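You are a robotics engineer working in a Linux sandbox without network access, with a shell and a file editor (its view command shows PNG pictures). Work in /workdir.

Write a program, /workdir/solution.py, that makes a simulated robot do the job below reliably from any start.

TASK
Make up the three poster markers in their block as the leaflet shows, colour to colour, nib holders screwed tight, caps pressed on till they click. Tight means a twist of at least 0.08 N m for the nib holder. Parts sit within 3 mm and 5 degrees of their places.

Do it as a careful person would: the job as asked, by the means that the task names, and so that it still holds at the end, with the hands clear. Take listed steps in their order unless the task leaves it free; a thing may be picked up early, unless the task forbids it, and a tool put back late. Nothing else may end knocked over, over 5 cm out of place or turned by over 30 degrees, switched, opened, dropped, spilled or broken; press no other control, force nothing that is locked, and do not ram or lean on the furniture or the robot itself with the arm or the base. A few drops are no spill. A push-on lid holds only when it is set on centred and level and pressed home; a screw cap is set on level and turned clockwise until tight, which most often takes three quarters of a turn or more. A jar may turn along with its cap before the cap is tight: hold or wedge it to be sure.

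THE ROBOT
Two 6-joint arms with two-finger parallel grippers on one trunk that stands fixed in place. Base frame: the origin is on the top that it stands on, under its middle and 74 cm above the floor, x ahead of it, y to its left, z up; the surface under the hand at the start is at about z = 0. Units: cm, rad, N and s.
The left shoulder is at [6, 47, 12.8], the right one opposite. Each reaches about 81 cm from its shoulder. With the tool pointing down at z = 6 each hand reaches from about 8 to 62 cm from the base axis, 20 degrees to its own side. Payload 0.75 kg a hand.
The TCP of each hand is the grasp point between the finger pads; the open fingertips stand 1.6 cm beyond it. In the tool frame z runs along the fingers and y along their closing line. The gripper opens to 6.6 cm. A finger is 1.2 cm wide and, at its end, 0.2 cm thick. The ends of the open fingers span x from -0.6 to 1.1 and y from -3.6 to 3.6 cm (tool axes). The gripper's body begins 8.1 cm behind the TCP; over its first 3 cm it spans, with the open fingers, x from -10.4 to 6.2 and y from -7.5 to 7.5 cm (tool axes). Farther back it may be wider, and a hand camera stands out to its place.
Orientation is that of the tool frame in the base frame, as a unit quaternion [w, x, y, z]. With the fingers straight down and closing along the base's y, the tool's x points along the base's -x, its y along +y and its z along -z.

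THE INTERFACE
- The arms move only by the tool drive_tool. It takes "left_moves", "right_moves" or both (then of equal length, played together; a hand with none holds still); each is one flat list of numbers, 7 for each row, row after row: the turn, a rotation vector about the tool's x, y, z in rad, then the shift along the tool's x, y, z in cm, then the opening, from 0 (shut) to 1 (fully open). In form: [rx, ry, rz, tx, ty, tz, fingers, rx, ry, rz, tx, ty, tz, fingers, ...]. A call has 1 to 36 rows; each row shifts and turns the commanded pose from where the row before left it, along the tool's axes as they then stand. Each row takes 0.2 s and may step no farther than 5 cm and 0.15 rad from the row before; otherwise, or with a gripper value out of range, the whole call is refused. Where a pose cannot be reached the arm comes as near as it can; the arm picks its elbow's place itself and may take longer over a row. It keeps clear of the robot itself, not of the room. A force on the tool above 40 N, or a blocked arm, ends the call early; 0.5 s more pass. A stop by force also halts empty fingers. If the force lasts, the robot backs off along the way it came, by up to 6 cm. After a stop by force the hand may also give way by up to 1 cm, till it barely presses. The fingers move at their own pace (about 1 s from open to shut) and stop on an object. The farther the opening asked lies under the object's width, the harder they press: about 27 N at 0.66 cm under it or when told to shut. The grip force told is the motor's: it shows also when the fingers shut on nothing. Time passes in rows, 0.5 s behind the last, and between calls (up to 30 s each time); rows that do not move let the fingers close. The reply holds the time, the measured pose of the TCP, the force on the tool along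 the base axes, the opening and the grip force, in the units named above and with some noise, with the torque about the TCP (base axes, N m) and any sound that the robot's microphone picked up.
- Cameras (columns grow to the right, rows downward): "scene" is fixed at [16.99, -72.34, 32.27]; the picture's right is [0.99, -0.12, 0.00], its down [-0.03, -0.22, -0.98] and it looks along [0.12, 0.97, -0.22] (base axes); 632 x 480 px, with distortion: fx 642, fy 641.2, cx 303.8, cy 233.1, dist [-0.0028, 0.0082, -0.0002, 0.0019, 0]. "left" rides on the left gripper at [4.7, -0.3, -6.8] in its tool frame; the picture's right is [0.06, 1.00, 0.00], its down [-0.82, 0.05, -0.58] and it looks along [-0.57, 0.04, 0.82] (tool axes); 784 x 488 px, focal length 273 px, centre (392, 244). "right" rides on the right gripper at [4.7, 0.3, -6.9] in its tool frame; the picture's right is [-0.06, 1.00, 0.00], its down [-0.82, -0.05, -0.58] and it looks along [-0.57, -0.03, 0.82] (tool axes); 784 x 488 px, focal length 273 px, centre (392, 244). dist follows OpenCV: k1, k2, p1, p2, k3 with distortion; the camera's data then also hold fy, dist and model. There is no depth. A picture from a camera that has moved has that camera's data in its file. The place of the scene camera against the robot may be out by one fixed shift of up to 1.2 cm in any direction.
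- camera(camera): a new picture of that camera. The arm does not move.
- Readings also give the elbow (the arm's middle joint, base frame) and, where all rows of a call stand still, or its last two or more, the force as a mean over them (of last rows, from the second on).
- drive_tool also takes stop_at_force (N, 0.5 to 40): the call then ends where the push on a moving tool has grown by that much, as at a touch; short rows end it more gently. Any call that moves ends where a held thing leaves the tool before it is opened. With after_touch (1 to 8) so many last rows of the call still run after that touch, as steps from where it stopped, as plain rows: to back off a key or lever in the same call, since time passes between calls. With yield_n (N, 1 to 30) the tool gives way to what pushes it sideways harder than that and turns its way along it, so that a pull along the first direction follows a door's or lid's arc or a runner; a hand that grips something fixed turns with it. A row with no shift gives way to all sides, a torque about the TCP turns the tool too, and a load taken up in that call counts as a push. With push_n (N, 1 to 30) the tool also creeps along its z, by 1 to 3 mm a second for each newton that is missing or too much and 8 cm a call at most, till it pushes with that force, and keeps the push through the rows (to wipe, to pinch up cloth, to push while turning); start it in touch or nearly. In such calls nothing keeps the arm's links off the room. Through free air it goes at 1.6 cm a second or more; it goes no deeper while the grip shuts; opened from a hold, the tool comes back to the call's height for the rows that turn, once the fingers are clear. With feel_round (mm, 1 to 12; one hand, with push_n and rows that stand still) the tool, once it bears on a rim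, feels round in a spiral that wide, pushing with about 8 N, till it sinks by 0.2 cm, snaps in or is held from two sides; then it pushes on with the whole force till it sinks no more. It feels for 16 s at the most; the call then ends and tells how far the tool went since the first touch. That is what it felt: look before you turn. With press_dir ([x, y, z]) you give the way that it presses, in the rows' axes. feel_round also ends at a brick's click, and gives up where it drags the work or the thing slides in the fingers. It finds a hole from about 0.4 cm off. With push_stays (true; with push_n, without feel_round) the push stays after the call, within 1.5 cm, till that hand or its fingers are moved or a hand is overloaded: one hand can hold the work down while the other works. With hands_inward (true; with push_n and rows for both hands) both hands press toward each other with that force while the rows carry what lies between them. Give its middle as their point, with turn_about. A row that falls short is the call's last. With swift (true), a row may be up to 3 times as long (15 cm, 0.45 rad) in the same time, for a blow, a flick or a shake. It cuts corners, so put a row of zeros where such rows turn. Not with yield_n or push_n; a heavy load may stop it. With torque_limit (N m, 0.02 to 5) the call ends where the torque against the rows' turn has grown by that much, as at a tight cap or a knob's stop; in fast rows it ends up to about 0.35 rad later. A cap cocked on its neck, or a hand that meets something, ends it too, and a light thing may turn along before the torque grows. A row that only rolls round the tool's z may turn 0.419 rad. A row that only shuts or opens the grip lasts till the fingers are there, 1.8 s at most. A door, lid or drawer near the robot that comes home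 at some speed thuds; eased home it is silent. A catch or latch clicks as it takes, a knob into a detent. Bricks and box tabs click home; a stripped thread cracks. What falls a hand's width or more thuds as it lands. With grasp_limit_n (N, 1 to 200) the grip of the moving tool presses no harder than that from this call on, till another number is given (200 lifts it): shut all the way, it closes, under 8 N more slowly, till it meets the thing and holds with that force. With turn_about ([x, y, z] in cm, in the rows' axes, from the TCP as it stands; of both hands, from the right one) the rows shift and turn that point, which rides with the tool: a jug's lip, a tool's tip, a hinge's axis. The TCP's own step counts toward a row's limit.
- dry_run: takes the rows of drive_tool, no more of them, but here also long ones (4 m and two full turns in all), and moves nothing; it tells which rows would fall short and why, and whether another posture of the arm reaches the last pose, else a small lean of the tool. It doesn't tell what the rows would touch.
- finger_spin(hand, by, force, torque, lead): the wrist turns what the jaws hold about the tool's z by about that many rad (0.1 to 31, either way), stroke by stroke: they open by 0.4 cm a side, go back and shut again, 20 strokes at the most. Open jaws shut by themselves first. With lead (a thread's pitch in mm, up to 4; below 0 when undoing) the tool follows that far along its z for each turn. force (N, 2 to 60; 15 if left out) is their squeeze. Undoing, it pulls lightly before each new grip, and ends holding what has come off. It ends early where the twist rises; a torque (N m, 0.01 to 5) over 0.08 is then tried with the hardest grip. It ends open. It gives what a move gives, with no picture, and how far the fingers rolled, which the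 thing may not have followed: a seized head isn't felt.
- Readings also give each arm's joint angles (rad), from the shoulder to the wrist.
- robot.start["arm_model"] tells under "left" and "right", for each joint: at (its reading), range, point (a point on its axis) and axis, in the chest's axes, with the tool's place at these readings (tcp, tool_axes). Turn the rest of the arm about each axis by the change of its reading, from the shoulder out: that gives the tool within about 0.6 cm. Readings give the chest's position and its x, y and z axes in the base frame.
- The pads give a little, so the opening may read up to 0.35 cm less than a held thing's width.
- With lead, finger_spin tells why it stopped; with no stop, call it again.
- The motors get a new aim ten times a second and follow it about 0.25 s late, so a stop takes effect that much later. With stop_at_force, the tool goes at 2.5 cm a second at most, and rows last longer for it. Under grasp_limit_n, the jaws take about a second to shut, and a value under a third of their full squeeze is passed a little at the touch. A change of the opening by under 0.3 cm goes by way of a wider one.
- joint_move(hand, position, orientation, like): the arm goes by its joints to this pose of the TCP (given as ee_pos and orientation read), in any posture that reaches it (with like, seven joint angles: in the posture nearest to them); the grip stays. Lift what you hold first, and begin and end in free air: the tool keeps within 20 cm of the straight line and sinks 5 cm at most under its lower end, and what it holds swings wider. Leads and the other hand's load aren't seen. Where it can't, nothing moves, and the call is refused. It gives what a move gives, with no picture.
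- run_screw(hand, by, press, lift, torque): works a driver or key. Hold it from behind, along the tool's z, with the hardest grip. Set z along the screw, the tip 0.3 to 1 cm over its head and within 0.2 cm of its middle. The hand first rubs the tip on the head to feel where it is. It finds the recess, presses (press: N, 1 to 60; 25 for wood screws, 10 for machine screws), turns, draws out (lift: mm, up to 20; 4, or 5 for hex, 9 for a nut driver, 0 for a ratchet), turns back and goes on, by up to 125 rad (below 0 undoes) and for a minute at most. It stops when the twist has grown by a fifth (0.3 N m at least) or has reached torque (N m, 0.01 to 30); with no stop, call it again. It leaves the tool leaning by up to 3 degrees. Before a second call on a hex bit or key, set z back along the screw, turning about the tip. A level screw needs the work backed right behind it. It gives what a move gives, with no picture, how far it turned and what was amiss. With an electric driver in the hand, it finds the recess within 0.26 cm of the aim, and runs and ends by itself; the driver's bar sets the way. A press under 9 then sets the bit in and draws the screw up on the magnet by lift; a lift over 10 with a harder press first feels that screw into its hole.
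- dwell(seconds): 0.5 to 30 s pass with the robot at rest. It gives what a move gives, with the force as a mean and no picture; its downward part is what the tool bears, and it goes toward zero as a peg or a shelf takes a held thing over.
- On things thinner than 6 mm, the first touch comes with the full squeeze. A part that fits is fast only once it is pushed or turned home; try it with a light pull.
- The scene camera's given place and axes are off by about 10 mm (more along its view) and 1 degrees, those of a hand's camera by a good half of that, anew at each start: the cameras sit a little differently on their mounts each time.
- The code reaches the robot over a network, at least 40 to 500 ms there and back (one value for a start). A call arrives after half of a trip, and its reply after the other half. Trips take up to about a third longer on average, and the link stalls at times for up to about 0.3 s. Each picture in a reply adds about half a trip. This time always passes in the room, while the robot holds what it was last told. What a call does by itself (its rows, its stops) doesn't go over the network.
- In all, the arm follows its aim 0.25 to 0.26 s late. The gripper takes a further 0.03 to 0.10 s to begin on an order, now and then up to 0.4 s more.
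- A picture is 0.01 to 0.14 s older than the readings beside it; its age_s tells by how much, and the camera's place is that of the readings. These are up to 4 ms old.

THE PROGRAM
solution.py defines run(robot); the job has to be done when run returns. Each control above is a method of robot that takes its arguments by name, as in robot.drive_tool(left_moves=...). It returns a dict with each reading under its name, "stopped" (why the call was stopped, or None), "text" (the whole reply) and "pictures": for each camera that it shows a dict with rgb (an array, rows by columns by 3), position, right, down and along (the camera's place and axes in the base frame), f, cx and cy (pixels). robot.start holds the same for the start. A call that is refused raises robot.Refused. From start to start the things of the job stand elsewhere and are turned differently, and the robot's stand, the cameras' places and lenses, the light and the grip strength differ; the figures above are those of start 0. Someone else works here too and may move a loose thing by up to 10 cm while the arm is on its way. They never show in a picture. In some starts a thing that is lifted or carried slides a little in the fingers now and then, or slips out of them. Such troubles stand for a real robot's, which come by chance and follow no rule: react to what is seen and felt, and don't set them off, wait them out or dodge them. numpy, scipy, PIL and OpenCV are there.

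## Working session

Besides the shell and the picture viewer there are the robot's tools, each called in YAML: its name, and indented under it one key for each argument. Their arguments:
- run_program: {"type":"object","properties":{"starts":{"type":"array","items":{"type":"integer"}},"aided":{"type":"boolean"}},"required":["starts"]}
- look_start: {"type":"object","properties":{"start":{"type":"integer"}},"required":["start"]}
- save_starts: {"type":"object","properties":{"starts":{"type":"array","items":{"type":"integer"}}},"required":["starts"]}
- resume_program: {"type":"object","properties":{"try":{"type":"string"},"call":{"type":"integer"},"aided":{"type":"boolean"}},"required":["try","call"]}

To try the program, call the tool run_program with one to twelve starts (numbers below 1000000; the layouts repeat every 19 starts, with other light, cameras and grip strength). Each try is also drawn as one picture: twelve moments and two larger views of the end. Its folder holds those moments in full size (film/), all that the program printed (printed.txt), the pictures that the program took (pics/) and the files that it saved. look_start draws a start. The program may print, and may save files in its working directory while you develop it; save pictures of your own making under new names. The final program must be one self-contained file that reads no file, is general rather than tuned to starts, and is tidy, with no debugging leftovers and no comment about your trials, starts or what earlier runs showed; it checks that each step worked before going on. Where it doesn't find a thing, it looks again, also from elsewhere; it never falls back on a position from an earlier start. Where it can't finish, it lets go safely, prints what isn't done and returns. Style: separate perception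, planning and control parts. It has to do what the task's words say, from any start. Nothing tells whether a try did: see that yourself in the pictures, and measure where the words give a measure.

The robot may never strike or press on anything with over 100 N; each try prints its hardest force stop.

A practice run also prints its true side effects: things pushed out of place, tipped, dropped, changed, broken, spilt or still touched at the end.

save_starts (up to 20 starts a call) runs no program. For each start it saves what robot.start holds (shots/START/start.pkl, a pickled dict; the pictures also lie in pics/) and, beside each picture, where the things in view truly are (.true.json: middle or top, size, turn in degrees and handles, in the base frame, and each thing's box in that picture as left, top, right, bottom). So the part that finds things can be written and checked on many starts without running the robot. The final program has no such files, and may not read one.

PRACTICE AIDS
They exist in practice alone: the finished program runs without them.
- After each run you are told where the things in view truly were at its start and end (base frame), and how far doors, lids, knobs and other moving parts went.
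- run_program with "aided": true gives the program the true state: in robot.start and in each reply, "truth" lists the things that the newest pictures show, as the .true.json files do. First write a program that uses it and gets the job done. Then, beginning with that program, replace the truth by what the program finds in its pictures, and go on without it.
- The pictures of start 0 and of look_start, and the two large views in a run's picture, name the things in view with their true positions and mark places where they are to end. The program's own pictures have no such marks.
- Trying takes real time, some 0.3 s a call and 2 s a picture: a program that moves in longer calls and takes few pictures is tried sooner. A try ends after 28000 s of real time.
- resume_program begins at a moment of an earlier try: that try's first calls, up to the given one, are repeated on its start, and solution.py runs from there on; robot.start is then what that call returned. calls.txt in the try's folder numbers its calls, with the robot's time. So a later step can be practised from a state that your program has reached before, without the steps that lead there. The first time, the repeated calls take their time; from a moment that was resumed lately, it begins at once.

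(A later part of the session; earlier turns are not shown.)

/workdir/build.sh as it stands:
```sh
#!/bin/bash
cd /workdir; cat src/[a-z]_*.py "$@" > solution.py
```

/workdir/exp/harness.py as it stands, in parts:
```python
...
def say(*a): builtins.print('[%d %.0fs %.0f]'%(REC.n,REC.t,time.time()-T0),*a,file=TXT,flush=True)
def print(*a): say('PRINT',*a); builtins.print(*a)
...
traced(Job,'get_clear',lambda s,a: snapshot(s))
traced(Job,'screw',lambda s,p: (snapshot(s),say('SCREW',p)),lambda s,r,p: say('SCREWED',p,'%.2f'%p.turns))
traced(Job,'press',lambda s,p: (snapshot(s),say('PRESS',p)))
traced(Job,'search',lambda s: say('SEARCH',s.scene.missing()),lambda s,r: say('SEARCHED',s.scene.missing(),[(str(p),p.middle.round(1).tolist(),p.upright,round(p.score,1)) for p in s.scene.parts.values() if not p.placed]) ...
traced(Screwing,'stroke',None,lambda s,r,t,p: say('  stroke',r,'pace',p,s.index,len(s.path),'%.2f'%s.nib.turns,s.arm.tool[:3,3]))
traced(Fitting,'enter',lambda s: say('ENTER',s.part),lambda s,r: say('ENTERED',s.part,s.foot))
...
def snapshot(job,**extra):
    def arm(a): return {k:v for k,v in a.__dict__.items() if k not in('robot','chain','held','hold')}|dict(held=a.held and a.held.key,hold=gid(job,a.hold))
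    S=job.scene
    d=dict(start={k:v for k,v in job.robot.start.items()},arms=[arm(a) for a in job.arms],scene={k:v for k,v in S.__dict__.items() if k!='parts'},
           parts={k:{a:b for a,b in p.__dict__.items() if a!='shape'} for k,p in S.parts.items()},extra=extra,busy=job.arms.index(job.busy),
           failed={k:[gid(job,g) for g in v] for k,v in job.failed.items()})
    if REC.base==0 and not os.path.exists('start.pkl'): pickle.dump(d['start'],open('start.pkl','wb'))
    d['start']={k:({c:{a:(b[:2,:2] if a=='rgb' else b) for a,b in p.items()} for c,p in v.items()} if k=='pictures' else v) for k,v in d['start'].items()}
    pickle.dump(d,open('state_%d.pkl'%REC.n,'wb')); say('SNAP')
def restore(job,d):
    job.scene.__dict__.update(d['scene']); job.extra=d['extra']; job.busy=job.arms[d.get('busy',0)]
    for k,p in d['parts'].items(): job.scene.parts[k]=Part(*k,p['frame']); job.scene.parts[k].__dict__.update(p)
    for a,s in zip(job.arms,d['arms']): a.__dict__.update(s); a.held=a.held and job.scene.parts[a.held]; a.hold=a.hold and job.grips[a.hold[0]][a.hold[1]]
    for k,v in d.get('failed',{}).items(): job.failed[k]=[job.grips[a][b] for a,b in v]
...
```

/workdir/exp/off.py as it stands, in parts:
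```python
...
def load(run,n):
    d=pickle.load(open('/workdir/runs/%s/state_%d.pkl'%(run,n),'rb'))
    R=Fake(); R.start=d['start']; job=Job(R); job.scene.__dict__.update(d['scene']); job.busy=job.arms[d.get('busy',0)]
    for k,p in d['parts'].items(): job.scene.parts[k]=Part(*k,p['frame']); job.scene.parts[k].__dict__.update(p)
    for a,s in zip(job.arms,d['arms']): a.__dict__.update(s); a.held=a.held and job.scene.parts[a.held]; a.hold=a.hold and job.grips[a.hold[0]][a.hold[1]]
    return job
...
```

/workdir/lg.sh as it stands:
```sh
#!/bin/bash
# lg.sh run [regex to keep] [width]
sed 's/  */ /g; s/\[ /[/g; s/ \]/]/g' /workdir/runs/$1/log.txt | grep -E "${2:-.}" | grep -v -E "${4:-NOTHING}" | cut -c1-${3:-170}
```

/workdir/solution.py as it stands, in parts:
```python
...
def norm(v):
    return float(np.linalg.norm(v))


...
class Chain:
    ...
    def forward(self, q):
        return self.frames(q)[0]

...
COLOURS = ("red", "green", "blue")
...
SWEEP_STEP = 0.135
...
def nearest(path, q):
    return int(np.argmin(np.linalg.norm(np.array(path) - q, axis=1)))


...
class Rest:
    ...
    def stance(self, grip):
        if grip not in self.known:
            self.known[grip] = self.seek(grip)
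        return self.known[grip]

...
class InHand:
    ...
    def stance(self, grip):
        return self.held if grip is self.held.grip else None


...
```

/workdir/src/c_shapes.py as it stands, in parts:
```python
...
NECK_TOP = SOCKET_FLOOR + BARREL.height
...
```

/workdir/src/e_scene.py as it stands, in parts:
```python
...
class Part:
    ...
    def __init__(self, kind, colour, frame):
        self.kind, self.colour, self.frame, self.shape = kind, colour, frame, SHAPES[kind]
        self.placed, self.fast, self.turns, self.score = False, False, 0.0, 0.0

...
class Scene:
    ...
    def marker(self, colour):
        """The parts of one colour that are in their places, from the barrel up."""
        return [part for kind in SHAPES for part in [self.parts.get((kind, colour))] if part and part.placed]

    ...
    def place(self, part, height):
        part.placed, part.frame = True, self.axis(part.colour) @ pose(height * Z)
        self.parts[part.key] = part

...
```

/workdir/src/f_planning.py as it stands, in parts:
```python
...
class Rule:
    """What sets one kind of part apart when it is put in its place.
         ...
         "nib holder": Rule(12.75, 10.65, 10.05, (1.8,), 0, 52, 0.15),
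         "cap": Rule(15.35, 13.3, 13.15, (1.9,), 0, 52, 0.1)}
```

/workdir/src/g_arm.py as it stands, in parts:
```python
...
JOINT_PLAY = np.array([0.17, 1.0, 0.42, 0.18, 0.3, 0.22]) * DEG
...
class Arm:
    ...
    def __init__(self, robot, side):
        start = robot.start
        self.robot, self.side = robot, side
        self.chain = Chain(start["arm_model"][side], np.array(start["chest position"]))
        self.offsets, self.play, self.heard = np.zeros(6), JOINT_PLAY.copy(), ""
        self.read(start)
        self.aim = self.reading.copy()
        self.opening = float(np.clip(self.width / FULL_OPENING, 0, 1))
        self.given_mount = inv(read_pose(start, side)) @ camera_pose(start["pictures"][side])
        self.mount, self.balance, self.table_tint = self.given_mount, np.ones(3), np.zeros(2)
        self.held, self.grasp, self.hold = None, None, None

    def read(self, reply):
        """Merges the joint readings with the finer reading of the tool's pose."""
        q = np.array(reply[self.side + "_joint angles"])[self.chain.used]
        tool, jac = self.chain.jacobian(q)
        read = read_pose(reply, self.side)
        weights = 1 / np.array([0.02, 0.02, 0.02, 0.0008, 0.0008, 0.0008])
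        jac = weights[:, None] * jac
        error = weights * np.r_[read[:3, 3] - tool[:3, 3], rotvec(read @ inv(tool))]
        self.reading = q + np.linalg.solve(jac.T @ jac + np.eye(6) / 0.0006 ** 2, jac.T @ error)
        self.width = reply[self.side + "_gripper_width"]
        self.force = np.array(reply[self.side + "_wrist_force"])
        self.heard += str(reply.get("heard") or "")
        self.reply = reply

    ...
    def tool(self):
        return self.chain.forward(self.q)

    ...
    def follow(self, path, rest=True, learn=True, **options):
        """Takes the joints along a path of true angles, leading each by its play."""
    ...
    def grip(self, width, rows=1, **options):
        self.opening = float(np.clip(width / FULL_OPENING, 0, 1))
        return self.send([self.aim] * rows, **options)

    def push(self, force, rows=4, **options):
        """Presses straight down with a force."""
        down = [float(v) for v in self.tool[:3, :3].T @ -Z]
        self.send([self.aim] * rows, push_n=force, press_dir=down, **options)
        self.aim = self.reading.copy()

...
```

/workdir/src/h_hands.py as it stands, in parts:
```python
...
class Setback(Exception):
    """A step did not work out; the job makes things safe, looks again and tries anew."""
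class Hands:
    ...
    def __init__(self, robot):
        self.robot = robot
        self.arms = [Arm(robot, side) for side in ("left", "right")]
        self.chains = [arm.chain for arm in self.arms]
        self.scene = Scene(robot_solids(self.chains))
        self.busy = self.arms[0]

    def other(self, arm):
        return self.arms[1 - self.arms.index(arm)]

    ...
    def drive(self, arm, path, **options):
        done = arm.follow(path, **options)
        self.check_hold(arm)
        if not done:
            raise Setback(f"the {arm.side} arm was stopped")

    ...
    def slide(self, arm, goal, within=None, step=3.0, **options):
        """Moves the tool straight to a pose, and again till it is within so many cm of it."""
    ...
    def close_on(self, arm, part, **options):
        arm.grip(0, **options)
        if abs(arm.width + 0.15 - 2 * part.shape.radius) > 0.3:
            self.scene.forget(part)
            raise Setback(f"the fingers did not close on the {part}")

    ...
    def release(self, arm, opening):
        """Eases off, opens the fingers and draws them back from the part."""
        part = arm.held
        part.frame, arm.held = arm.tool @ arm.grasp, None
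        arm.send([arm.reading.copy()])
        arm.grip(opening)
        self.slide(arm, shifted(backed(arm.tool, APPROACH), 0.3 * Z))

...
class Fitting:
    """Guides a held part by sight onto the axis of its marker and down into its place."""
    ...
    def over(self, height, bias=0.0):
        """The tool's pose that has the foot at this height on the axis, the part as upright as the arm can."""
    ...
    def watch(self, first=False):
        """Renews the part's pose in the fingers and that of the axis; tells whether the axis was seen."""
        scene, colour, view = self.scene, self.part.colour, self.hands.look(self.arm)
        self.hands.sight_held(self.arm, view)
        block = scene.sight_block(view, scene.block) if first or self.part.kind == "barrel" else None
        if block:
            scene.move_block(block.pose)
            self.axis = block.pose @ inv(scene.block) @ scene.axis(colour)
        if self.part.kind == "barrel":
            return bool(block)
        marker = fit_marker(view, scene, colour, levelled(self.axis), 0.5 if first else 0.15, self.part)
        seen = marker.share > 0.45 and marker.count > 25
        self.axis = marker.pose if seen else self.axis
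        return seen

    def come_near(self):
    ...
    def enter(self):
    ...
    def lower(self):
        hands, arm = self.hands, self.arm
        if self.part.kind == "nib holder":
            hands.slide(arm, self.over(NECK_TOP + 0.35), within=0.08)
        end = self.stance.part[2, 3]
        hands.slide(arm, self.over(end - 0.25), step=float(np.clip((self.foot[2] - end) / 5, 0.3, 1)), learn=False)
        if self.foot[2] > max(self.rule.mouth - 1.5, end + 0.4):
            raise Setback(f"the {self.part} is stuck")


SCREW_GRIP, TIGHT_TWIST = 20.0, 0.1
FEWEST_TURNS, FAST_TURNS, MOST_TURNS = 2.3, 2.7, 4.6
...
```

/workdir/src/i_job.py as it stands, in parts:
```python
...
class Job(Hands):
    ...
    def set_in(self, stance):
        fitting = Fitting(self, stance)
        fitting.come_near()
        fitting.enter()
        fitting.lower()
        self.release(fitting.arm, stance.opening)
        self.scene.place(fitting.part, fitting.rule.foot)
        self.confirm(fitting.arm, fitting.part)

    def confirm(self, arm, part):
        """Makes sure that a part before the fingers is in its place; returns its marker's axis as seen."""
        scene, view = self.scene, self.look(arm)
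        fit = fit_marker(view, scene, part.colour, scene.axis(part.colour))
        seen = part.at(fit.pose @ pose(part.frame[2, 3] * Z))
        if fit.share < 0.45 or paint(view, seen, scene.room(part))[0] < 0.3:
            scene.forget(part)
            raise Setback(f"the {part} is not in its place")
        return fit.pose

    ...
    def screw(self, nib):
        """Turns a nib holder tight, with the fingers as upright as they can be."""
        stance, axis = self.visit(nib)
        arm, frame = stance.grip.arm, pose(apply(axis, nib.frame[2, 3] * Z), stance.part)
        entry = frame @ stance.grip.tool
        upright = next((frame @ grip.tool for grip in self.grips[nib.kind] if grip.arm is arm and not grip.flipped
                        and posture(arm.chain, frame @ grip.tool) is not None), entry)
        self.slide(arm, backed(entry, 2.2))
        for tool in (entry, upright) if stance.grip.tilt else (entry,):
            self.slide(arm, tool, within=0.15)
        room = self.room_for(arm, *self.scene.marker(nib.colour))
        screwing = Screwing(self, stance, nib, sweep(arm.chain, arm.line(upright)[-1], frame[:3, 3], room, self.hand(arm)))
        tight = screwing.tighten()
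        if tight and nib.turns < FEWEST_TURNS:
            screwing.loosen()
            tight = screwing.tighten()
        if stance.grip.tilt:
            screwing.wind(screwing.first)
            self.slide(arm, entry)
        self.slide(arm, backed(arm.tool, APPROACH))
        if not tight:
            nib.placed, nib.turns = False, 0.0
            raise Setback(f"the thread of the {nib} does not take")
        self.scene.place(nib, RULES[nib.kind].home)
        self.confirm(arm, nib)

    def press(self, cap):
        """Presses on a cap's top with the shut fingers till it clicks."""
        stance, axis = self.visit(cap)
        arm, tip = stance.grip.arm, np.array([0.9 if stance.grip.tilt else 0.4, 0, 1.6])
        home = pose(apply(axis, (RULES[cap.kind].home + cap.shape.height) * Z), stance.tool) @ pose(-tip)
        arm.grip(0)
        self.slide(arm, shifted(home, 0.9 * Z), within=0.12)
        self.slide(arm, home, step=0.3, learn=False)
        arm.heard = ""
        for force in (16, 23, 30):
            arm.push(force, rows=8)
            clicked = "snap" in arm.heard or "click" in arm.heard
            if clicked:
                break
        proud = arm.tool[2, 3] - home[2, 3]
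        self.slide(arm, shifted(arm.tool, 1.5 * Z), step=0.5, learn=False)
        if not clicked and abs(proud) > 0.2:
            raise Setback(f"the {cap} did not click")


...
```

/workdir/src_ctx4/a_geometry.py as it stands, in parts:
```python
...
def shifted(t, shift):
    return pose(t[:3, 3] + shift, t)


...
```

```bash
cd /workdir && cat > /tmp/e.py <<'EOF'
from exp.ed import *
s=open('src/h_hands.py').read()
s=s[:s.index('SCREW_GRIP, TIGHT_TWIST')]+'''SCREW_GRIP, TIGHT_TWIST = 20.0, 0.16
FEWEST_TURNS, FREE_TURNS, MOST_TURNS = 2.3, 2.75, 4.2
STEPS_PER_TURN = 2 * np.pi / SWEEP_STEP


class Screwing:
    """Turns a nib holder stroke by stroke along a clockwise path of the fingers round it.

    Fingers that slip on a tight nib holder would roll it out of the grip. So the strokes are quick only
    while the thread runs free; then they go in small steps, and the twist is read after each.
    """

    def __init__(self, hands, stance, nib, path):
        if len(path) < 6:
            raise Setback(f"there is no room to turn the {nib}")
        self.hands, self.arm, self.opening, self.nib, self.path = hands, stance.grip.arm, stance.opening, nib, np.array(path)
        self.first, self.last = self.index, len(path) - 1
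        self.pace = 2.8 if self.arm.tool[2, 2] < -0.99 else 0.95
        self.idle_twists = [0.05]

    @property
    def index(self):
        return nearest(self.path, self.arm.q)

    def onward(self, steps, pace):
        """Joint angles that lead so many steps along the path from where the arm is, pace steps apart at most."""
        places = self.index + np.linspace(0, steps, int(abs(steps) / pace) + 2)
        angles = np.stack([np.interp(places, np.arange(self.last + 1), joint) for joint in self.path.T], 1)
        return list(self.arm.q + angles[1:] - angles[0])

    def wind(self, end):
        """Turns the open fingers to a place on the path, and centres them."""
        arm, goal = self.arm, self.arm.chain.forward(self.path[end])
        if end != self.index:
            self.hands.drive(arm, self.onward(end - self.index, self.pace), learn=False, swift=True)
        if norm(arm.tool[:2, 3] - goal[:2, 3]) > 0.15 or abs(arm.tool[2, 3] - goal[2, 3]) > 0.35:
            self.hands.slide(arm, goal, within=0.18)

    def stroke(self, turns, turning):
        """Grips, has turning(steps) turn by so much at the most, and lets go; tells whether the twist ended it."""
        steps = int(np.sign(turns) * min(np.ceil(abs(turns) * STEPS_PER_TURN), self.last))
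        start = int(np.clip(self.index, -min(steps, 0), self.last - max(steps, 0)))
        self.wind(start)
        self.hands.close_on(self.arm, self.nib, grasp_limit_n=SCREW_GRIP)
        stiff = turning(steps)
        self.hands.turns[self.nib.colour] += (self.index - start) / STEPS_PER_TURN
        self.arm.grip(self.opening, grasp_limit_n=200)
        if stiff is None:
            raise Setback(f"the fingers lost the {self.nib}")
        return stiff

    def quickly(self, steps):
        arm, path = self.arm, self.onward(steps, self.pace)
        if not arm.follow(path + path[-1:] * 2, rest=False, learn=False, swift=True, torque_limit=TIGHT_TWIST / 2):
            return "torque" in arm.reply["stopped"] or None
        self.idle_twists.append(arm.torque[2])
        return False

    def gently(self, steps):
        arm = self.arm
        for q in self.onward(steps, 0.75):
            twists, limit = [], np.median(self.idle_twists[:9]) + TIGHT_TWIST
            while len(twists) < 3 and (not twists or np.mean(twists) > limit):
                if not arm.follow([q] * 3, rest=False, learn=False) or arm.width < 1.6 * self.nib.shape.radius:
                    return None
                twists.append(arm.torque[2])
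            if np.mean(twists) > limit:
                return True
            self.idle_twists.append(twists[0])
        return False

    def tighten(self):
        """Tells whether the nib holder has become tight."""
        turns, colour = self.hands.turns, self.nib.colour
        while turns[colour] < MOST_TURNS:
            free = FREE_TURNS - turns[colour]
            if (free < 0.05 or self.stroke(free, self.quickly)) and self.stroke(0.45 if free < 0.05 else 0.12, self.gently):
                return True
        return False

    def loosen(self):
        """Turns back a little, so that a nib holder that sits askew can drop onto its thread."""
        self.stroke(-0.5, self.quickly)
'''
open('src/h_hands.py','w').write(s)
sub('src/h_hands.py','''        self.busy = self.arms[0]

''','''        self.busy = self.arms[0]
        self.turns = dict.fromkeys(COLOURS, 0.0)

''')
sub('src/g_arm.py','''        self.force = np.array(reply[self.side + "_wrist_force"])
''','''        self.force, self.torque = np.array(reply[self.side + "_wrist_force"]), np.array(reply[self.side + "_wrist_torque"])
''')
sub('src/e_scene.py','self.placed, self.fast, self.turns, self.score = False, False, 0.0, 0.0','self.placed, self.fast, self.score = False, False, 0.0')
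sub('src/i_job.py','if tight and nib.turns < FEWEST_TURNS:','if tight and self.turns[nib.colour] < FEWEST_TURNS:')
sub('src/i_job.py','nib.placed, nib.turns = False, 0.0','nib.placed = False')
sub('src/i_job.py','''        fitting.come_near()
''','''        self.turns[fitting.part.colour] = 0.0
        fitting.come_near()
''')
sub('exp/harness.py',"""lambda s,r,t,p: say('  stroke',r,'pace',p,s.index,len(s.path),'%.2f'%s.nib.turns,s.arm.tool[:3,3]))""","""lambda s,r,t,p: say('  stroke',r,p.__name__,s.index,len(s.path),'%.2f'%s.hands.turns[s.nib.colour],s.arm.tool[:3,3],'T',np.array(s.idle_twists[-12:])))""")
sub('exp/harness.py',"'%.2f'%p.turns))","'%.2f'%s.turns[p.colour]))")
sub('exp/harness.py',"extra=extra,busy=","extra=extra,turns=job.turns,busy=")
sub('exp/harness.py',"job.extra=d['extra'];","job.extra=d['extra']; job.turns.update(d.get('turns',{}));")
EOF
./py /tmp/e.py && ./build.sh exp/harness.py && ./py -c "import ast;ast.parse(open('solution.py').read())" && echo ok
```

```text
ok
```

resume_program:
  try: "029_start60"
  call: 199
  aided: true

```text
start 60: the program ran to its end; ended at 455 s after 69 calls; force stops 0; side effects: poster nib green is still touched; picture: runs/033_start60/film.png
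truly, at the start (base frame, cm): marker block middle [27.3, 15.3, 1.7], turned -21.0 degrees; marker barrel middle [27.8, 39.0, 1.1], turned -97.0 degrees; ink cartridge middle [39.9, -15.3, 6.4], turned -101.0 degrees; marker barrel middle [27.1, 28.3, 1.1], turned -90.0 degrees; ink cartridge middle [39.0, -19.8, 6.4], turned -101.0 degrees; marker barrel middle [42.2, 26.0, 1.1], turned -88.0 degrees; ink cartridge middle [40.8, -10.9, 6.4], turned -101.0 degrees; nib holder middle [31.0, 3.8, 2.7], turned -161.0 degrees; marker cap middle [23.5, 4.3, 1.6], turned 93.0 degrees; nib holder middle [25.6, -6.2, 2.7], turned 156.0 degrees; marker cap middle [29.3, -15.1, 1.6], turned 156.0 degrees; nib holder middle [15.5, -10.4, 2.7], turned -173.0 degrees; marker cap middle [36.3, 0.1, 1.6], turned -60.0 degrees; cartridge holder middle [39.9, -15.3, 2.0], turned -101.0 degrees; marker leaflet middle [58.9, 9.9, 13.3], turned -91.0 degrees; memo cube middle [36.0, -27.0, 2.5], turned -94.0 degrees
truly, at the end (base frame, cm): marker block middle [27.3, 15.4, 1.7], turned -22.0 degrees; marker barrel middle [21.6, 17.7, 5.9], turned -24.0 degrees; marker barrel middle [27.3, 15.4, 5.9], turned -22.0 degrees; ink cartridge middle [27.3, 15.5, 7.0], turned -153.0 degrees; marker barrel middle [33.1, 13.1, 5.9], turned 158.0 degrees; ink cartridge middle [33.1, 13.1, 7.0], turned -141.0 degrees; nib holder middle [21.6, 17.7, 12.7], turned -173.0 degrees; marker cap middle [23.5, 4.3, 1.6], turned 93.0 degrees; nib holder middle [25.6, -6.2, 2.7], turned 156.0 degrees; marker cap middle [29.3, -15.1, 1.6], turned 156.0 degrees; nib holder middle [33.7, 12.5, 23.5], turned 56.0 degrees; marker cap middle [36.3, 0.1, 1.6], turned -60.0 degrees; memo cube middle [26.0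, -36.0, 2.5], turned -85.0 degrees; memo cube middle [35.5, -36.5, 2.5], turned -96.0 degrees; marker leaflet middle [58.9, 9.9, 13.3], turned -91.0 degrees; memo cube middle [26.5, -26.5, 2.5], turned -87.0 degrees
Setback: the green nib holder is stuck.
EXC
```

```bash
cd /workdir && ./lg.sh 033_start60 . 230 'shut|File|\^|~' | head -60
```

```text
[199 0s 1] SNAP
[199 0s 1] SCREW red nib holder
[201 340s 3] fit_marker [-0.13 -0.07 0.03] [-0.2 -0.8 0.2] share 0.78 n 107 at [22.18 17.41 6.03] barrel[21.5, 17.4, 5.9] t0 holder[21.5, 17.4, 13.3] t0
[201 340s 3] paint red nib holder 0.84 0.99
[202 342s 5] slide l [22.27 17.15 15.58] err [-0.01 -0.09 0.18] [0.1 -0.2 -0.1] F [1.5 0. -1.] w 3.44 q2 1.85
[203 343s 6] slide l [22.27 17.15 13.38] err [-0.07 0.03 -0.03] [0.1 0. -0.] F [0.1 -0.4 -0.4] w 3.44 q2 1.91
[207 353s 20] stroke False quickly 43 44 0.92 [21.85 17.63 13.16] T [0.05 0.02]
[211 365s 37] stroke False quickly 43 44 1.85 [21.82 17.67 13.05] T [0.05 0.02 0.03]
[213 370s 42] slide l [22.09 17.78 13.38] err [-0.06 -0.06 -0.08] [0. -0. -0.3] F [0.1 -1.9 0.] w 3.36 q2 1.93
[216 377s 52] stroke False quickly 43 44 2.75 [21.87 17.69 13.33] T [0.05 0.02 0.03 0.09]
[245 413s 112] stroke True gently 39 44 3.12 [21.82 17.64 13.28] T [0. 0.03 0.03 0.08 0.12 0.13 0.16 0.2 0.14 0.07 0.03 0.13]
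[246 414s 113] slide l [21.83 17.62 17.78] err [0.02 0.04 0.22] [0.1 0. -0.1] F [2.6 -4.4 2.4] w 3.36 q2 1.81
[247 414s 116] fit_marker [-0.11 0.21 0.] [0.1 0.5 -1.3] share 0.85 n 119 at [22.21 17.73 6.] barrel[21.6, 17.7, 5.9] t0 holder[21.6, 17.7, 12.7] t0
[247 414s 116] paint red nib holder 0.94 0.99
[247 414s 116] SCREWED red nib holder 3.12
[247 414s 116] SNAP
[247 414s 116] PLAN green nib holder [16.15 -10.51 2.65] l0/1.8 cost 0.3 1s
[250 426s 127] fit_loose [-0.1 0.07 0.05] [0. 0. -4.7] share 0.90 n 87
[250 426s 127] paint green nib holder 0.98 1.00
[251 428s 129] slide l [16.08 -10.12 4.94] err [0.18 0.02 -0.88] [0.6 -0.2 0.] F [1.6 -5.1 -0.2] w 4.56 q2 0.61
[254 432s 132] slide l [16.08 -10.12 2.74] err [0.01 0.17 -0.15] [0.3 -0. 0.1] F [-2.1 12.2 -2.7] w 4.56 q2 0.69
[256 435s 136] slide l [16.1 -9.97 5.1] err [0.02 0.08 0.] [-0. -0.1 0.1] F [-2.4 14.7 -4.3] w 2.27 q2 0.64
[258 440s 146] fit_held [0.01 0.01 -0.05] [0.2 -0.5 0.1] share 0.75 n 54
[258 440s 146] fit_block None
[258 440s 146] fit_marker [-0.08 -0.13 -0.05] [-0. -0.7 3.3] share 0.78 n 63 at [33.78 12.93 5.95] barrel[33.1, 13.1, 5.9] t0 tridge[33.1, 13.2, 7.0] t0 holder[35.4, 14.8, 16.6] t2
[258 440s 146] ENTER green nib holder
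[259 442s 148] slide l [34. 12.6 16.42] err [0.14 -0.04 0.05] [-0.5 0.2 -0.] F [3. -2.9 -0.4] w 2.27 q2 1.39
[260 442s 149] fit_held [0. -0. 0.] [-0.1 -0.1 -0.1] share 0.86 n 62
[260 442s 149] fit_marker [-0.07 0.03 -0.07] [0.1 -0. -1.7] share 0.65 n 45 at [33.8 12.97 5.93] barrel[33.1, 13.1, 5.9] t0 tridge[33.1, 13.2, 7.0] t0 holder[33.2, 13.0, 16.5] t1
[262 444s 153] slide l [34.12 12.56 15.54] err [-0.03 0.02 -0.07] [-0.1 0.1 -0.1] F [-1.5 1.6 -1.4] w 2.27 q2 1.40
[263 446s 156] slide l [34.12 12.57 14.49] err [-0.14 -0. 0.01] [0. 0.3 0.] F [0. 1.8 -1.5] w 2.27 q2 1.42
[263 446s 156] ENTERED green nib holder [-0.15 -0.05 12.06]
[266 451s 164] slide l [34.12 12.57 13.79] err [0.01 0.04 0.11] [-0.3 -0.1 0.1] F [0.9 0.4 4.2] w 2.27 q2 1.44
[267 453s 168] slide l [34.12 12.57 12.84] err [0.14 -0.08 0.88] [-0.9 -0.7 0.1] F [3.7 -3.6 10.9] w 2.27 q2 1.45
[267 453s 168] PRINT Setback: the green nib holder is stuck.
[267 453s 168] SNAP
[268 455s 171] Traceback (most recent call last):
 try: experiment(job)
 job.carry_out()
 self.get_clear(self.busy)
 if after: after(self,r,*a)
 traced(Job,'get_clear',None,lambda s,r,a: limit(s,a))
 if s.nset>CFG.get('setbacks',99): raise Stop()
<run_path>.Stop
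```

```bash
cd /workdir && cat > /tmp/e.py <<'EOF'
from exp.ed import *
sub('src/h_hands.py','''        hands, arm = self.hands, self.arm
        if self.part.kind == "nib holder":
            hands.slide(arm, self.over(NECK_TOP + 0.35), within=0.08)
        end = self.stance.part[2, 3]
''','''        hands, arm, end = self.hands, self.arm, self.stance.part[2, 3]
        if self.part.kind == "nib holder":
            end = NECK_TOP
            hands.slide(arm, self.over(end + 0.55), within=0.08)
''')
sub('src/h_hands.py','end + 0.4):','end + 0.6):')
EOF
./py /tmp/e.py && echo "{'resume':('033_start60',247),'setbacks':0}" > cfg.txt && ./build.sh exp/harness.py
```

```text
(no output)
```

resume_program:
  try: "033_start60"
  call: 247
  aided: true

```text
start 60: the program ran to its end; ended at 740 s after 201 calls; force stops 0; side effects: none; picture: runs/034_start60/film.png
truly, at the start (base frame, cm): marker block middle [27.3, 15.3, 1.7], turned -21.0 degrees; marker barrel middle [27.8, 39.0, 1.1], turned -97.0 degrees; ink cartridge middle [39.9, -15.3, 6.4], turned -101.0 degrees; marker barrel middle [27.1, 28.3, 1.1], turned -90.0 degrees; ink cartridge middle [39.0, -19.8, 6.4], turned -101.0 degrees; marker barrel middle [42.2, 26.0, 1.1], turned -88.0 degrees; ink cartridge middle [40.8, -10.9, 6.4], turned -101.0 degrees; nib holder middle [31.0, 3.8, 2.7], turned -161.0 degrees; marker cap middle [23.5, 4.3, 1.6], turned 93.0 degrees; nib holder middle [25.6, -6.2, 2.7], turned 156.0 degrees; marker cap middle [29.3, -15.1, 1.6], turned 156.0 degrees; nib holder middle [15.5, -10.4, 2.7], turned -173.0 degrees; marker cap middle [36.3, 0.1, 1.6], turned -60.0 degrees; cartridge holder middle [39.9, -15.3, 2.0], turned -101.0 degrees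; marker leaflet middle [58.9, 9.9, 13.3], turned -91.0 degrees; memo cube middle [36.0, -27.0, 2.5], turned -94.0 degrees
truly, at the end (base frame, cm): marker block middle [27.3, 15.4, 1.7], turned -22.0 degrees; marker barrel middle [21.6, 17.7, 5.9], turned -22.0 degrees; marker barrel middle [27.3, 15.4, 5.9], turned -23.0 degrees; marker barrel middle [33.1, 13.1, 5.9], turned 157.0 degrees; nib holder middle [21.6, 17.7, 12.7], turned -172.0 degrees; marker cap middle [21.6, 17.7, 14.7], turned 85.0 degrees; nib holder middle [27.3, 15.4, 12.7], turned 167.0 degrees; marker cap middle [29.3, -15.1, 1.6], turned 156.0 degrees; nib holder middle [33.1, 13.1, 12.7], turned 51.0 degrees; marker cap middle [33.1, 13.1, 14.7], turned -50.0 degrees; memo cube middle [26.0, -36.0, 2.5], turned -85.0 degrees; memo cube middle [35.5, -36.5, 2.5], turned -96.0 degrees; memo cube middle [26.5, -26.5, 2.5], turned -87.0 degrees; display base middle [29.5, -55.0, 1.8], turned -90.0 degrees; memo cube middle [36.0, -27.0, 2.5], turned -94.0 degrees; divider middle [41.6, -51.0, 2.3], turned -90.0 degrees
Setback: the green cap is not in its place.
EXC
```

```bash
cd /workdir && ./lg.sh 034_start60 . 200 'shut|File|\^|~|slide|fit_block|fit_loose' | head -90
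```

```text
[247 0s 112] SNAP
[247 0s 112] PLAN green nib holder [16.15 -10.51 2.65] l0/1.8 cost 0.3 1s
[250 426s 123] paint green nib holder 0.97 1.00
[257 438s 139] fit_held [0.03 0. 0.] [-0.2 -0.6 -0.] share 0.79 n 57
[257 438s 139] fit_marker [-0.11 -0.12 -0.1] [-0.1 -0.7 4.1] share 0.78 n 63 at [33.76 12.94 5.9] barrel[33.1, 13.1, 5.9] t0 tridge[33.1, 13.2, 7.0] t0
[257 438s 139] ENTER green nib holder
[259 440s 143] fit_held [0. -0. 0.] [-0.1 -0.1 -0.] share 0.83 n 60
[259 440s 143] fit_marker [-0.1 0.06 -0.07] [0.1 -0. -2.4] share 0.66 n 43 at [33.75 13. 5.93] barrel[33.1, 13.1, 5.9] t0 tridge[33.1, 13.2, 7.0] t0 holder[33.2, 13.1, 16.5] t1
[262 445s 151] ENTERED green nib holder [0.05 -0.06 12.03]
[266 451s 163] LOWERED green nib holder [0.11 -0.06 11.18]
[270 456s 169] fit_marker [-0.12 -0.09 0.06] [0.2 0. -0.8] share 0.59 n 82 at [33.71 13.01 6.06] barrel[33.1, 13.0, 5.9] t0 tridge[33.1, 13.1, 7.0] t0 holder[33.1, 13.1, 13.3] t0
[270 456s 169] paint green nib holder 0.90 0.99
[270 456s 169] SNAP
[270 456s 169] SCREW green nib holder
[272 457s 172] fit_marker [-0.11 -0.09 0.04] [0.1 -0. -0.3] share 0.61 n 83 at [33.72 13. 6.04] barrel[33.1, 13.0, 5.9] t0 tridge[33.1, 13.1, 7.0] t0 holder[33.1, 13.1, 13.3] t0
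[272 457s 172] paint green nib holder 0.87 0.99
[281 475s 191] stroke False quickly 42 43 0.90 [33.54 13.15 13.28] T [0.05 -0.02]
[287 491s 211] stroke False quickly 42 43 1.80 [33.5 13.2 13.3] T [0.05 -0.02 0.1]
[291 504s 228] stroke False quickly 42 43 2.71 [33.56 13.17 13.29] T [0.05 -0.02 0.1 -0.01]
[326 548s 289] stroke True gently 41 43 3.12 [33.42 13.23 13.42] T [0.02 0.05 0.02 0.1 0.12 0.15 0.18 0.21 0.09 0.13 0.06 0.15]
[328 549s 291] fit_marker [-0.11 -0.08 0.04] [0.2 0.6 -1.2] share 0.82 n 114 at [33.68 13.04 6.04] barrel[33.1, 13.1, 5.9] t0 tridge[33.0, 13.1, 7.0] t0 holder[33.1, 13.1, 12.7] t0
[328 549s 291] paint green nib holder 0.94 0.99
[328 549s 291] SCREWED green nib holder 3.12
[328 549s 291] SNAP
[328 549s 292] PLAN blue nib holder [26.26 -6.39 2.65] l0/1.8 cost 0.0 1s
[330 557s 298] paint blue nib holder 0.99 1.00
[336 566s 308] fit_held [0.04 0. -0.02] [0.1 -0.4 0.] share 0.86 n 63
[336 566s 308] fit_marker [-0.15 -0. -0.09] [0.1 -0.5 1.8] share 0.70 n 57 at [27.96 15.3 5.91] block[27.3, 15.4, 1.7] t0 barrel[27.3, 15.4, 5.9] t0 tridge[27.3, 15.5, 7.0] t0 holder[29.7, 17.1, 17.2]
[336 566s 308] ENTER blue nib holder
[338 568s 310] fit_held [-0.01 -0. 0.01] [-0.1 0.1 -0.] share 0.89 n 63
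[338 568s 310] fit_marker [-0.06 0.05 -0.12] [0.3 -0.4 -1.6] share 0.79 n 55 at [28.02 15.37 5.88] block[27.3, 15.4, 1.7] t0 barrel[27.3, 15.4, 5.9] t0 tridge[27.3, 15.5, 7.0] t0 holder[27.3, 15.2, 16
[342 575s 317] ENTERED blue nib holder [-0.05 0.02 12.07]
[344 578s 321] LOWERED blue nib holder [-0.07 0.06 10.82]
[348 581s 326] fit_marker [-0.17 0.12 0.02] [0.3 -0.6 -2.1] share 0.72 n 99 at [28. 15.43 6.02] block[27.3, 15.4, 1.7] t0 barrel[27.3, 15.4, 5.9] t0 holder[27.3, 15.4, 13.3] t0
[348 581s 326] paint blue nib holder 0.99 1.00
[348 581s 326] SNAP
[348 581s 326] SCREW blue nib holder
[350 583s 329] fit_marker [-0.17 0.13 0.01] [0.2 -0.6 -1.8] share 0.67 n 91 at [28. 15.43 6.01] block[27.3, 15.4, 1.7] t0 barrel[27.3, 15.4, 5.9] t0 holder[27.3, 15.4, 13.3] t0
[350 583s 329] paint blue nib holder 0.99 1.00
[358 600s 349] stroke False quickly 43 44 0.92 [27.73 15.56 13.41] T [0.05 0.03]
[362 612s 366] stroke False quickly 43 44 1.85 [27.7 15.62 13.76] T [0.05 0.03 0.02]
[367 627s 384] stroke False quickly 43 44 2.75 [27.77 15.56 13.54] T [0.05 0.03 0.02 -0.01]
[394 660s 440] stroke True gently 37 44 3.07 [27.61 15.35 13.43] T [0.03 0.06 0. 0.06 0.13 0.13 0.14 0.2 0.13 0.14 0.06 0.15]
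[396 662s 443] fit_marker [-0.08 0.06 0.02] [0.4 0. 1.6] share 0.65 n 90 at [28.02 15.37 6.02] block[27.3, 15.4, 1.7] t0 barrel[27.3, 15.4, 5.9] t0 holder[27.3, 15.4, 12.7] t0
[396 662s 443] paint blue nib holder 0.91 0.99
[396 662s 443] SCREWED blue nib holder 3.07
[396 662s 443] SNAP
[396 662s 444] PLAN red cap [24.29 4.19 1.6] l0/1.9 cost 0.0 1s
[398 668s 449] paint red cap 0.99 1.00
[404 677s 458] fit_held [0.08 0. -0.] [-0.2 -0.1 0.] share 0.94 n 16
[404 677s 459] fit_marker [-0.09 -0.01 0.01] [0.4 -0.5 -1.3] share 0.76 n 109 at [22.35 17.77 6.01] barrel[21.6, 17.7, 5.9] t0 holder[21.6, 17.7, 12.7] t0
[404 677s 459] ENTER red cap
[406 678s 462] fit_held [0.02 0. -0.02] [0.3 -0.1 0.] share 0.79 n 13
[406 678s 462] fit_marker [-0.11 -0.11 -0.01] [0.1 -0.2 -0.1] share 0.51 n 45 at [22.29 17.73 5.99] barrel[21.6, 17.7, 5.9] t0 holder[21.6, 17.7, 12.7] t0 er cap[21.6, 17.7, 18.1] t0
[409 683s 466] ENTERED red cap [0.12 -0.1 14.51]
[410 686s 469] << {} heard: snap
[410 686s 469] LOWERED red cap [0.14 -0.12 13.16]
[414 689s 474] fit_marker [-0.19 0.05 -0.08] [0.1 -0.2 -2.3] share 0.50 n 62 at [22.25 17.84 5.92] barrel[21.6, 17.8, 5.9] t0 holder[21.6, 17.8, 12.7] t0 er cap[21.6, 17.8, 14.7] t0
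[414 689s 474] paint red cap 0.99 1.00
[414 689s 474] SNAP
[414 689s 474] PRESS red cap
[416 691s 477] fit_marker [-0.21 0.05 -0.06] [0.2 0.3 -2.1] share 0.51 n 64 at [22.2 17.88 5.94] barrel[21.6, 17.8, 5.9] t0 holder[21.6, 17.8, 12.7] t0 er cap[21.6, 17.8, 14.7] t0
[416 691s 477] paint red cap 0.99 1.00
[422 700s 487] push 16 [22.52 17.18 18.] [1.8 -5.4 21.7]
[423 702s 490] push 23 [22.58 17.07 18.03] [2.4 -4.6 27.4]
[424 705s 493] push 30 [22.62 16.99 18.01] [2.3 -4.1 36.9]
[425 707s 496] SNAP
[425 707s 496] PLAN green cap [37. -0.08 1.6] l0/1.9 cost 0.0 0s
[427 710s 500] paint green cap 0.99 1.00
[435 722s 511] fit_held [-0.01 -0. 0.02] [-0.2 0.1 -0.] share 1.00 n 18
[435 722s 511] fit_marker [-0.06 -0.05 0.02] [-0.3 -0.5 1.1] share 0.68 n 88 at [33.78 13.01 6.02] barrel[33.1, 13.1, 5.9] t0 tridge[33.0, 13.1, 7.0] t0 holder[33.1, 13.1, 12.7] t0
[435 722s 511] ENTER green cap
[437 723s 514] fit_held [0.01 -0.01 -0.02] [-0.4 0. -0.] share 0.88 n 15
[437 723s 514] fit_marker [-0.11 0.02 0.04] [0.1 -0. -0.8] share 0.44 n 40 at [33.72 13.03 6.04] barrel[33.1, 13.1, 5.9] t0 tridge[33.0, 13.1, 7.0] t0 holder[33.1, 13.1, 12.7] t0 er cap[32.9, 13.1, 18
[441 730s 521] ENTERED green cap [0. 0.06 14.67]
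[442 732s 524] << {} heard: snap
[442 732s 524] LOWERED green cap [0.07 0.01 13.15]
[446 736s 529] fit_marker [-0.17 -0.04 -0.05] [0.2 0.2 -0.7] share 0.44 n 55 at [33.65 13.12 5.95] barrel[33.1, 13.1, 5.9] t0 tridge[33.0, 13.1, 7.0] t0 holder[33.1, 13.1, 12.7] t0 er cap[33.1, 13.1, 
[446 736s 529] PRINT Setback: the green cap is not in its place.
[446 736s 529] SNAP
[448 740s 531] Traceback (most recent call last):
 try: experiment(job)
 job.carry_out()
 self.get_clear(self.busy)
 if after: after(self,r,*a)
 traced(Job,'get_clear',None,lambda s,r,a: limit(s,a))
 if s.nset>CFG.get('setbacks',99): raise Stop()
<run_path>.Stop
```

```bash
cd /workdir && cat > /tmp/e.py <<'EOF'
from exp.ed import *
sub('src/g_arm.py','''self.offsets, self.play, self.heard = np.zeros(6), JOINT_PLAY.copy(), ""''','''self.offsets, self.play, self.clicked = np.zeros(6), JOINT_PLAY.copy(), False''')
sub('src/g_arm.py','''        self.heard += str(reply.get("heard") or "")
''','''        self.clicked |= any(sound in str(reply.get("heard")) for sound in ("snap", "click"))
''')
sub('src/i_job.py','''        fitting = Fitting(self, stance)
        self.turns[fitting.part.colour] = 0.0
        fitting.come_near()
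        fitting.enter()
        fitting.lower()
        self.release(fitting.arm, stance.opening)
        self.scene.place(fitting.part, fitting.rule.foot)
        self.confirm(fitting.arm, fitting.part)
''','''        fitting = Fitting(self, stance)
        arm, part = fitting.arm, fitting.part
        fitting.come_near()
        arm.clicked, self.turns[part.colour] = False, 0.0
        fitting.enter()
        fitting.lower()
        part.fast = part.kind == "cap" and arm.clicked
        self.release(arm, stance.opening)
        self.scene.place(part, fitting.rule.home if part.fast else fitting.rule.foot)
        self.confirm(arm, part)
''')
sub('src/i_job.py','''        arm.heard = ""
        for force in (16, 23, 30):
            arm.push(force, rows=8)
            clicked = "snap" in arm.heard or "click" in arm.heard
            if clicked:
                break
''','''        for force in (16, 25):
            if not arm.clicked:
                arm.push(force, rows=8)
''')
sub('src/i_job.py','''        arm.grip(0)
        self.slide(arm, shifted(home''','''        arm.grip(0)
        arm.clicked = False
        self.slide(arm, shifted(home''')
sub('src/i_job.py','if not clicked and abs(proud)','if not arm.clicked and abs(proud)')
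sub('src/i_job.py','if fit.share < 0.45 or paint','if fit.share < 0.3 or fit.count < 20 or paint')
sub('src/h_hands.py','seen = marker.share > 0.45 and marker.count > 25','seen = marker.share > 0.35 and marker.count > 22')
sub('src/f_planning.py','Rule(15.35, 13.3, 13.15,','Rule(15.35, 13.25, 13.1,')
EOF
./py /tmp/e.py && echo "{'setbacks':3}" > cfg.txt && ./build.sh exp/harness.py; grep -n '"heard"' -r exp/*.py | head -3; cat > /tmp/a.py <<'EOF'
from dev import *
D=pickle.load(open('runs/034_start60/rec.pkl','rb'))
for name,kw,r in D['log']:
    if 'snap' in r['text']: print({k:v for k,v in r.items() if 'snap' in str(v) and k!='text'})
EOF
./py /tmp/a.py
```

```text
{'heard': 'snap'}
{'heard': 'snap'}
```

run_program:
  starts: [65,67,61,62]
  aided: true

```text
start 65: the program ran to its end; ended at 293 s after 152 calls; force stops 0; side effects: poster ink green is still touched; picture: runs/035_start65/film.png
truly, at the start (base frame, cm): marker block middle [39.3, 8.9, 1.7], turned -4.0 degrees; marker barrel middle [19.2, 31.5, 1.1], turned -81.0 degrees; ink cartridge middle [32.7, -17.5, 6.4], turned -63.0 degrees; marker barrel middle [35.4, 17.7, 1.1], turned -77.0 degrees; ink cartridge middle [34.7, -21.5, 6.4], turned -63.0 degrees; marker barrel middle [33.6, 26.5, 1.1], turned -90.0 degrees; ink cartridge middle [30.6, -13.5, 6.4], turned -63.0 degrees; nib holder middle [43.2, -11.4, 2.7], turned -92.0 degrees; marker cap middle [21.5, -13.2, 1.6], turned 87.0 degrees; nib holder middle [17.9, 21.4, 2.7], turned -101.0 degrees; marker cap middle [16.4, -4.3, 1.6], turned 166.0 degrees; nib holder middle [45.0, -1.3, 2.7], turned 92.0 degrees; marker cap middle [22.6, 0.5, 1.6], turned 114.0 degrees; cartridge holder middle [32.7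, -17.5, 2.0], turned -63.0 degrees; marker leaflet middle [61.6, 8.7, 13.3], turned -88.0 degrees; memo cube middle [36.0, -32.0, 2.5], turned -94.0 degrees
truly, at the end (base frame, cm): marker block middle [39.3, 9.0, 1.7], turned -4.0 degrees; marker barrel middle [33.1, 9.5, 5.9], turned 86.0 degrees; ink cartridge middle [33.0, -16.8, 6.4], turned -67.0 degrees; marker barrel middle [39.3, 8.9, 5.9], turned 175.0 degrees; ink cartridge middle [34.8, -21.0, 6.4], turned -67.0 degrees; marker barrel middle [45.4, 8.5, 5.9], turned 175.0 degrees; ink cartridge middle [43.1, 7.0, 28.0], turned -39.0 degrees; nib holder middle [43.2, -11.4, 2.7], turned -92.0 degrees; marker cap middle [21.5, -13.2, 1.6], turned 87.0 degrees; nib holder middle [17.9, 21.4, 2.7], turned -101.0 degrees; marker cap middle [16.4, -4.3, 1.6], turned 166.0 degrees; nib holder middle [45.0, -1.3, 2.7], turned 92.0 degrees; marker cap middle [22.6, 0.5, 1.6], turned 114.0 degrees; memo cube middle [26.0, -41.0, 2.5], turned -85.0 degrees; memo cube middle [35.5, -41.5, 2.5], turned -96.0 degrees; memo cube middle [26.5, -31.5, 2.5], turned -87.0 degrees
Setback: the place for the red barrel is not where it was.
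Setback: the place for the red barrel is not where it was.
Setback: the place for the green cartridge is not where it was.
Setback: the place for the green cartridge is not where it was.
EXC

start 67: the program ran to its end; ended at 308 s after 148 calls; force stops 0; side effects: poster barrel green is still touched; picture: runs/035_start67/film.png
truly, at the start (base frame, cm): marker block middle [13.8, 1.5, 1.7], turned 92.0 degrees; marker barrel middle [26.2, 30.2, 1.1], turned -88.0 degrees; ink cartridge middle [31.1, -22.6, 6.4], turned -94.0 degrees; marker barrel middle [28.2, 10.6, 1.1], turned -95.0 degrees; ink cartridge middle [30.8, -27.1, 6.4], turned -94.0 degrees; marker barrel middle [32.8, 23.6, 1.1], turned -88.0 degrees; ink cartridge middle [31.4, -18.1, 6.4], turned -94.0 degrees; nib holder middle [32.9, 0.3, 2.7], turned 118.0 degrees; marker cap middle [23.6, -2.2, 1.6], turned -155.0 degrees; nib holder middle [39.3, 2.1, 2.7], turned -15.0 degrees; marker cap middle [19.9, -30.5, 1.6], turned -167.0 degrees; nib holder middle [21.9, -22.6, 2.7], turned 135.0 degrees; marker cap middle [12.4, -34.2, 1.6], turned 60.0 degrees; marker leaflet middle [56.9, 3.5, 13.3], turned -93.0 degrees; cartridge holder middle [31.1, -22.6, 2.0], turned -94.0 degrees; memo cube middle [31.0, -37.0, 2.5], turned -94.0 degrees
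truly, at the end (base frame, cm): marker block middle [13.9, 1.5, 1.7], turned 92.0 degrees; marker barrel middle [14.1, -4.7, 5.9], turned 92.0 degrees; ink cartridge middle [31.1, -22.6, 6.4], turned -94.0 degrees; marker barrel middle [13.9, 1.5, 5.9], turned 91.0 degrees; ink cartridge middle [30.8, -27.1, 6.4], turned -94.0 degrees; marker barrel middle [28.6, -41.4, 28.2], turned 105.0 degrees; ink cartridge middle [31.4, -18.1, 6.4], turned -94.0 degrees; nib holder middle [32.9, 0.3, 2.7], turned 118.0 degrees; marker cap middle [23.6, -2.2, 1.6], turned -155.0 degrees; nib holder middle [39.3, 2.1, 2.7], turned -15.0 degrees; marker cap middle [19.9, -30.5, 1.6], turned -167.0 degrees; nib holder middle [21.9, -22.6, 2.7], turned 135.0 degrees; marker cap middle [12.4, -34.2, 1.6], turned 60.0 degrees; memo cube middle [31.0, -37.0, 2.5], turned -94.0 degrees; memo cube middle [30.5, -46.5, 2.5], turned -96.0 degrees; memo cube middle [21.5, -36.5, 2.5], turned -87.0 degrees
Setback: the place for the green barrel is not where it was.
Setback: the place for the green barrel is not where it was.
Setback: the green barrel is stuck.
Setback: the right arm has no free way.
EXC

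start 61: the program ran to its end; ended at 160 s after 69 calls; force stops 0; side effects: none; picture: runs/035_start61/film.png
truly, at the start (base frame, cm): marker block middle [26.7, -7.9, 1.7], turned -71.0 degrees; marker barrel middle [37.8, 34.5, 1.1], turned -73.0 degrees; ink cartridge middle [39.9, -18.0, 6.4], turned -99.0 degrees; marker barrel middle [34.2, 11.0, 1.1], turned -55.0 degrees; ink cartridge middle [39.2, -22.4, 6.4], turned -99.0 degrees; marker barrel middle [19.5, 14.3, 1.1], turned -63.0 degrees; ink cartridge middle [40.6, -13.5, 6.4], turned -99.0 degrees; nib holder middle [20.4, 7.2, 2.7], turned 99.0 degrees; marker cap middle [47.9, -21.2, 1.6], turned 86.0 degrees; nib holder middle [35.3, 17.9, 2.7], turned 9.0 degrees; marker cap middle [46.7, -6.9, 1.6], turned 52.0 degrees; nib holder middle [39.8, 3.9, 2.7], turned 59.0 degrees; marker cap middle [9.2, -16.1, 1.6], turned 25.0 degrees; cartridge holder middle [39.9, -18.0, 2.0], turned -99.0 degrees; memo cube middle [36.0, -32.0, 2.5], turned -94.0 degrees; memo cube middle [26.5, -31.5, 2.5], turned -87.0 degrees
truly, at the end (base frame, cm): marker block middle [26.7, -7.9, 1.7], turned -71.0 degrees; marker barrel middle [37.8, 34.5, 1.1], turned -73.0 degrees; marker barrel middle [34.2, 11.0, 1.1], turned -55.0 degrees; ink cartridge middle [39.2, -22.4, 6.4], turned -99.0 degrees; marker barrel middle [28.7, -13.8, 5.9], turned 19.0 degrees; ink cartridge middle [40.6, -13.5, 6.4], turned -99.0 degrees; nib holder middle [20.4, 7.2, 2.7], turned 99.0 degrees; marker cap middle [47.9, -21.2, 1.6], turned 86.0 degrees; nib holder middle [35.3, 17.9, 2.7], turned 9.0 degrees; marker cap middle [46.7, -6.9, 1.6], turned 52.0 degrees; nib holder middle [39.8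, 3.9, 2.7], turned 59.0 degrees; marker cap middle [9.2, -16.1, 1.6], turned 25.0 degrees; cartridge holder middle [39.9, -18.0, 2.0], turned -99.0 degrees; memo cube middle [26.5, -31.5, 2.5], turned -87.0 degrees; memo cube middle [36.0, -32.0, 2.5], turned -94.0 degrees; memo cube middle [26.0, -41.0, 2.5], turned -85.0 degrees
Setback: the right arm has no free way.
Setback: the right arm has no free way.
Setback: the right arm has no free way.
Setback: the right arm has no free way.
EXC

start 62: the program ran to its end; ended at 884 s after 443 calls; force stops 0; side effects: none; picture: runs/035_start62/film.png
truly, at the start (base frame, cm): marker block middle [14.6, -2.6, 1.7], turned -71.0 degrees; marker barrel middle [19.8, 33.8, 1.1], turned -78.0 degrees; ink cartridge middle [41.5, -11.3, 6.4], turned -86.0 degrees; marker barrel middle [33.3, 22.2, 1.1], turned -98.0 degrees; ink cartridge middle [41.9, -15.8, 6.4], turned -86.0 degrees; marker barrel middle [32.8, 33.4, 1.1], turned -110.0 degrees; ink cartridge middle [41.2, -6.8, 6.4], turned -86.0 degrees; nib holder middle [12.4, -21.1, 2.7], turned 153.0 degrees; marker cap middle [46.6, 8.9, 1.6], turned -122.0 degrees; nib holder middle [17.5, 14.1, 2.7], turned -122.0 degrees; marker cap middle [42.5, 0.1, 1.6], turned 63.0 degrees; nib holder middle [35.4, 3.9, 2.7], turned 162.0 degrees; marker cap middle [33.6, -9.1, 1.6], turned 130.0 degrees; cartridge holder middle [41.5, -11.3, 2.0], turned -86.0 degrees; memo cube middle [36.0, -27.0, 2.5], turned -94.0 degrees; memo cube middle [26.5, -26.5, 2.5], turned -87.0 degrees
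truly, at the end (base frame, cm): marker block middle [14.7, -2.6, 1.7], turned -72.0 degrees; marker barrel middle [12.8, 3.3, 5.9], turned 107.0 degrees; marker barrel middle [14.6, -2.6, 5.9], turned 108.0 degrees; marker barrel middle [16.6, -8.5, 5.9], turned 107.0 degrees; nib holder middle [12.8, 3.3, 12.7], turned 123.0 degrees; marker cap middle [12.8, 3.3, 14.7], turned -167.0 degrees; nib holder middle [14.6, -2.6, 12.7], turned -143.0 degrees; marker cap middle [14.6, -2.6, 14.7], turned 98.0 degrees; nib holder middle [16.6, -8.5, 12.7], turned 7.0 degrees; marker cap middle [16.6, -8.5, 14.7], turned -176.0 degrees; memo cube middle [26.0, -36.0, 2.5], turned -85.0 degrees; memo cube middle [35.5, -36.5, 2.5], turned -96.0 degrees; memo cube middle [26.5, -26.5, 2.5], turned -87.0 degrees; display base middle [29.5, -55.0, 1.8], turned -90.0 degrees; memo cube middle [36.0, -27.0, 2.5], turned -94.0 degrees; divider middle [41.6, -51.0, 2.3], turned -90.0 degrees
Setback: the blue cap is not where it was.
All three markers are made up.
```

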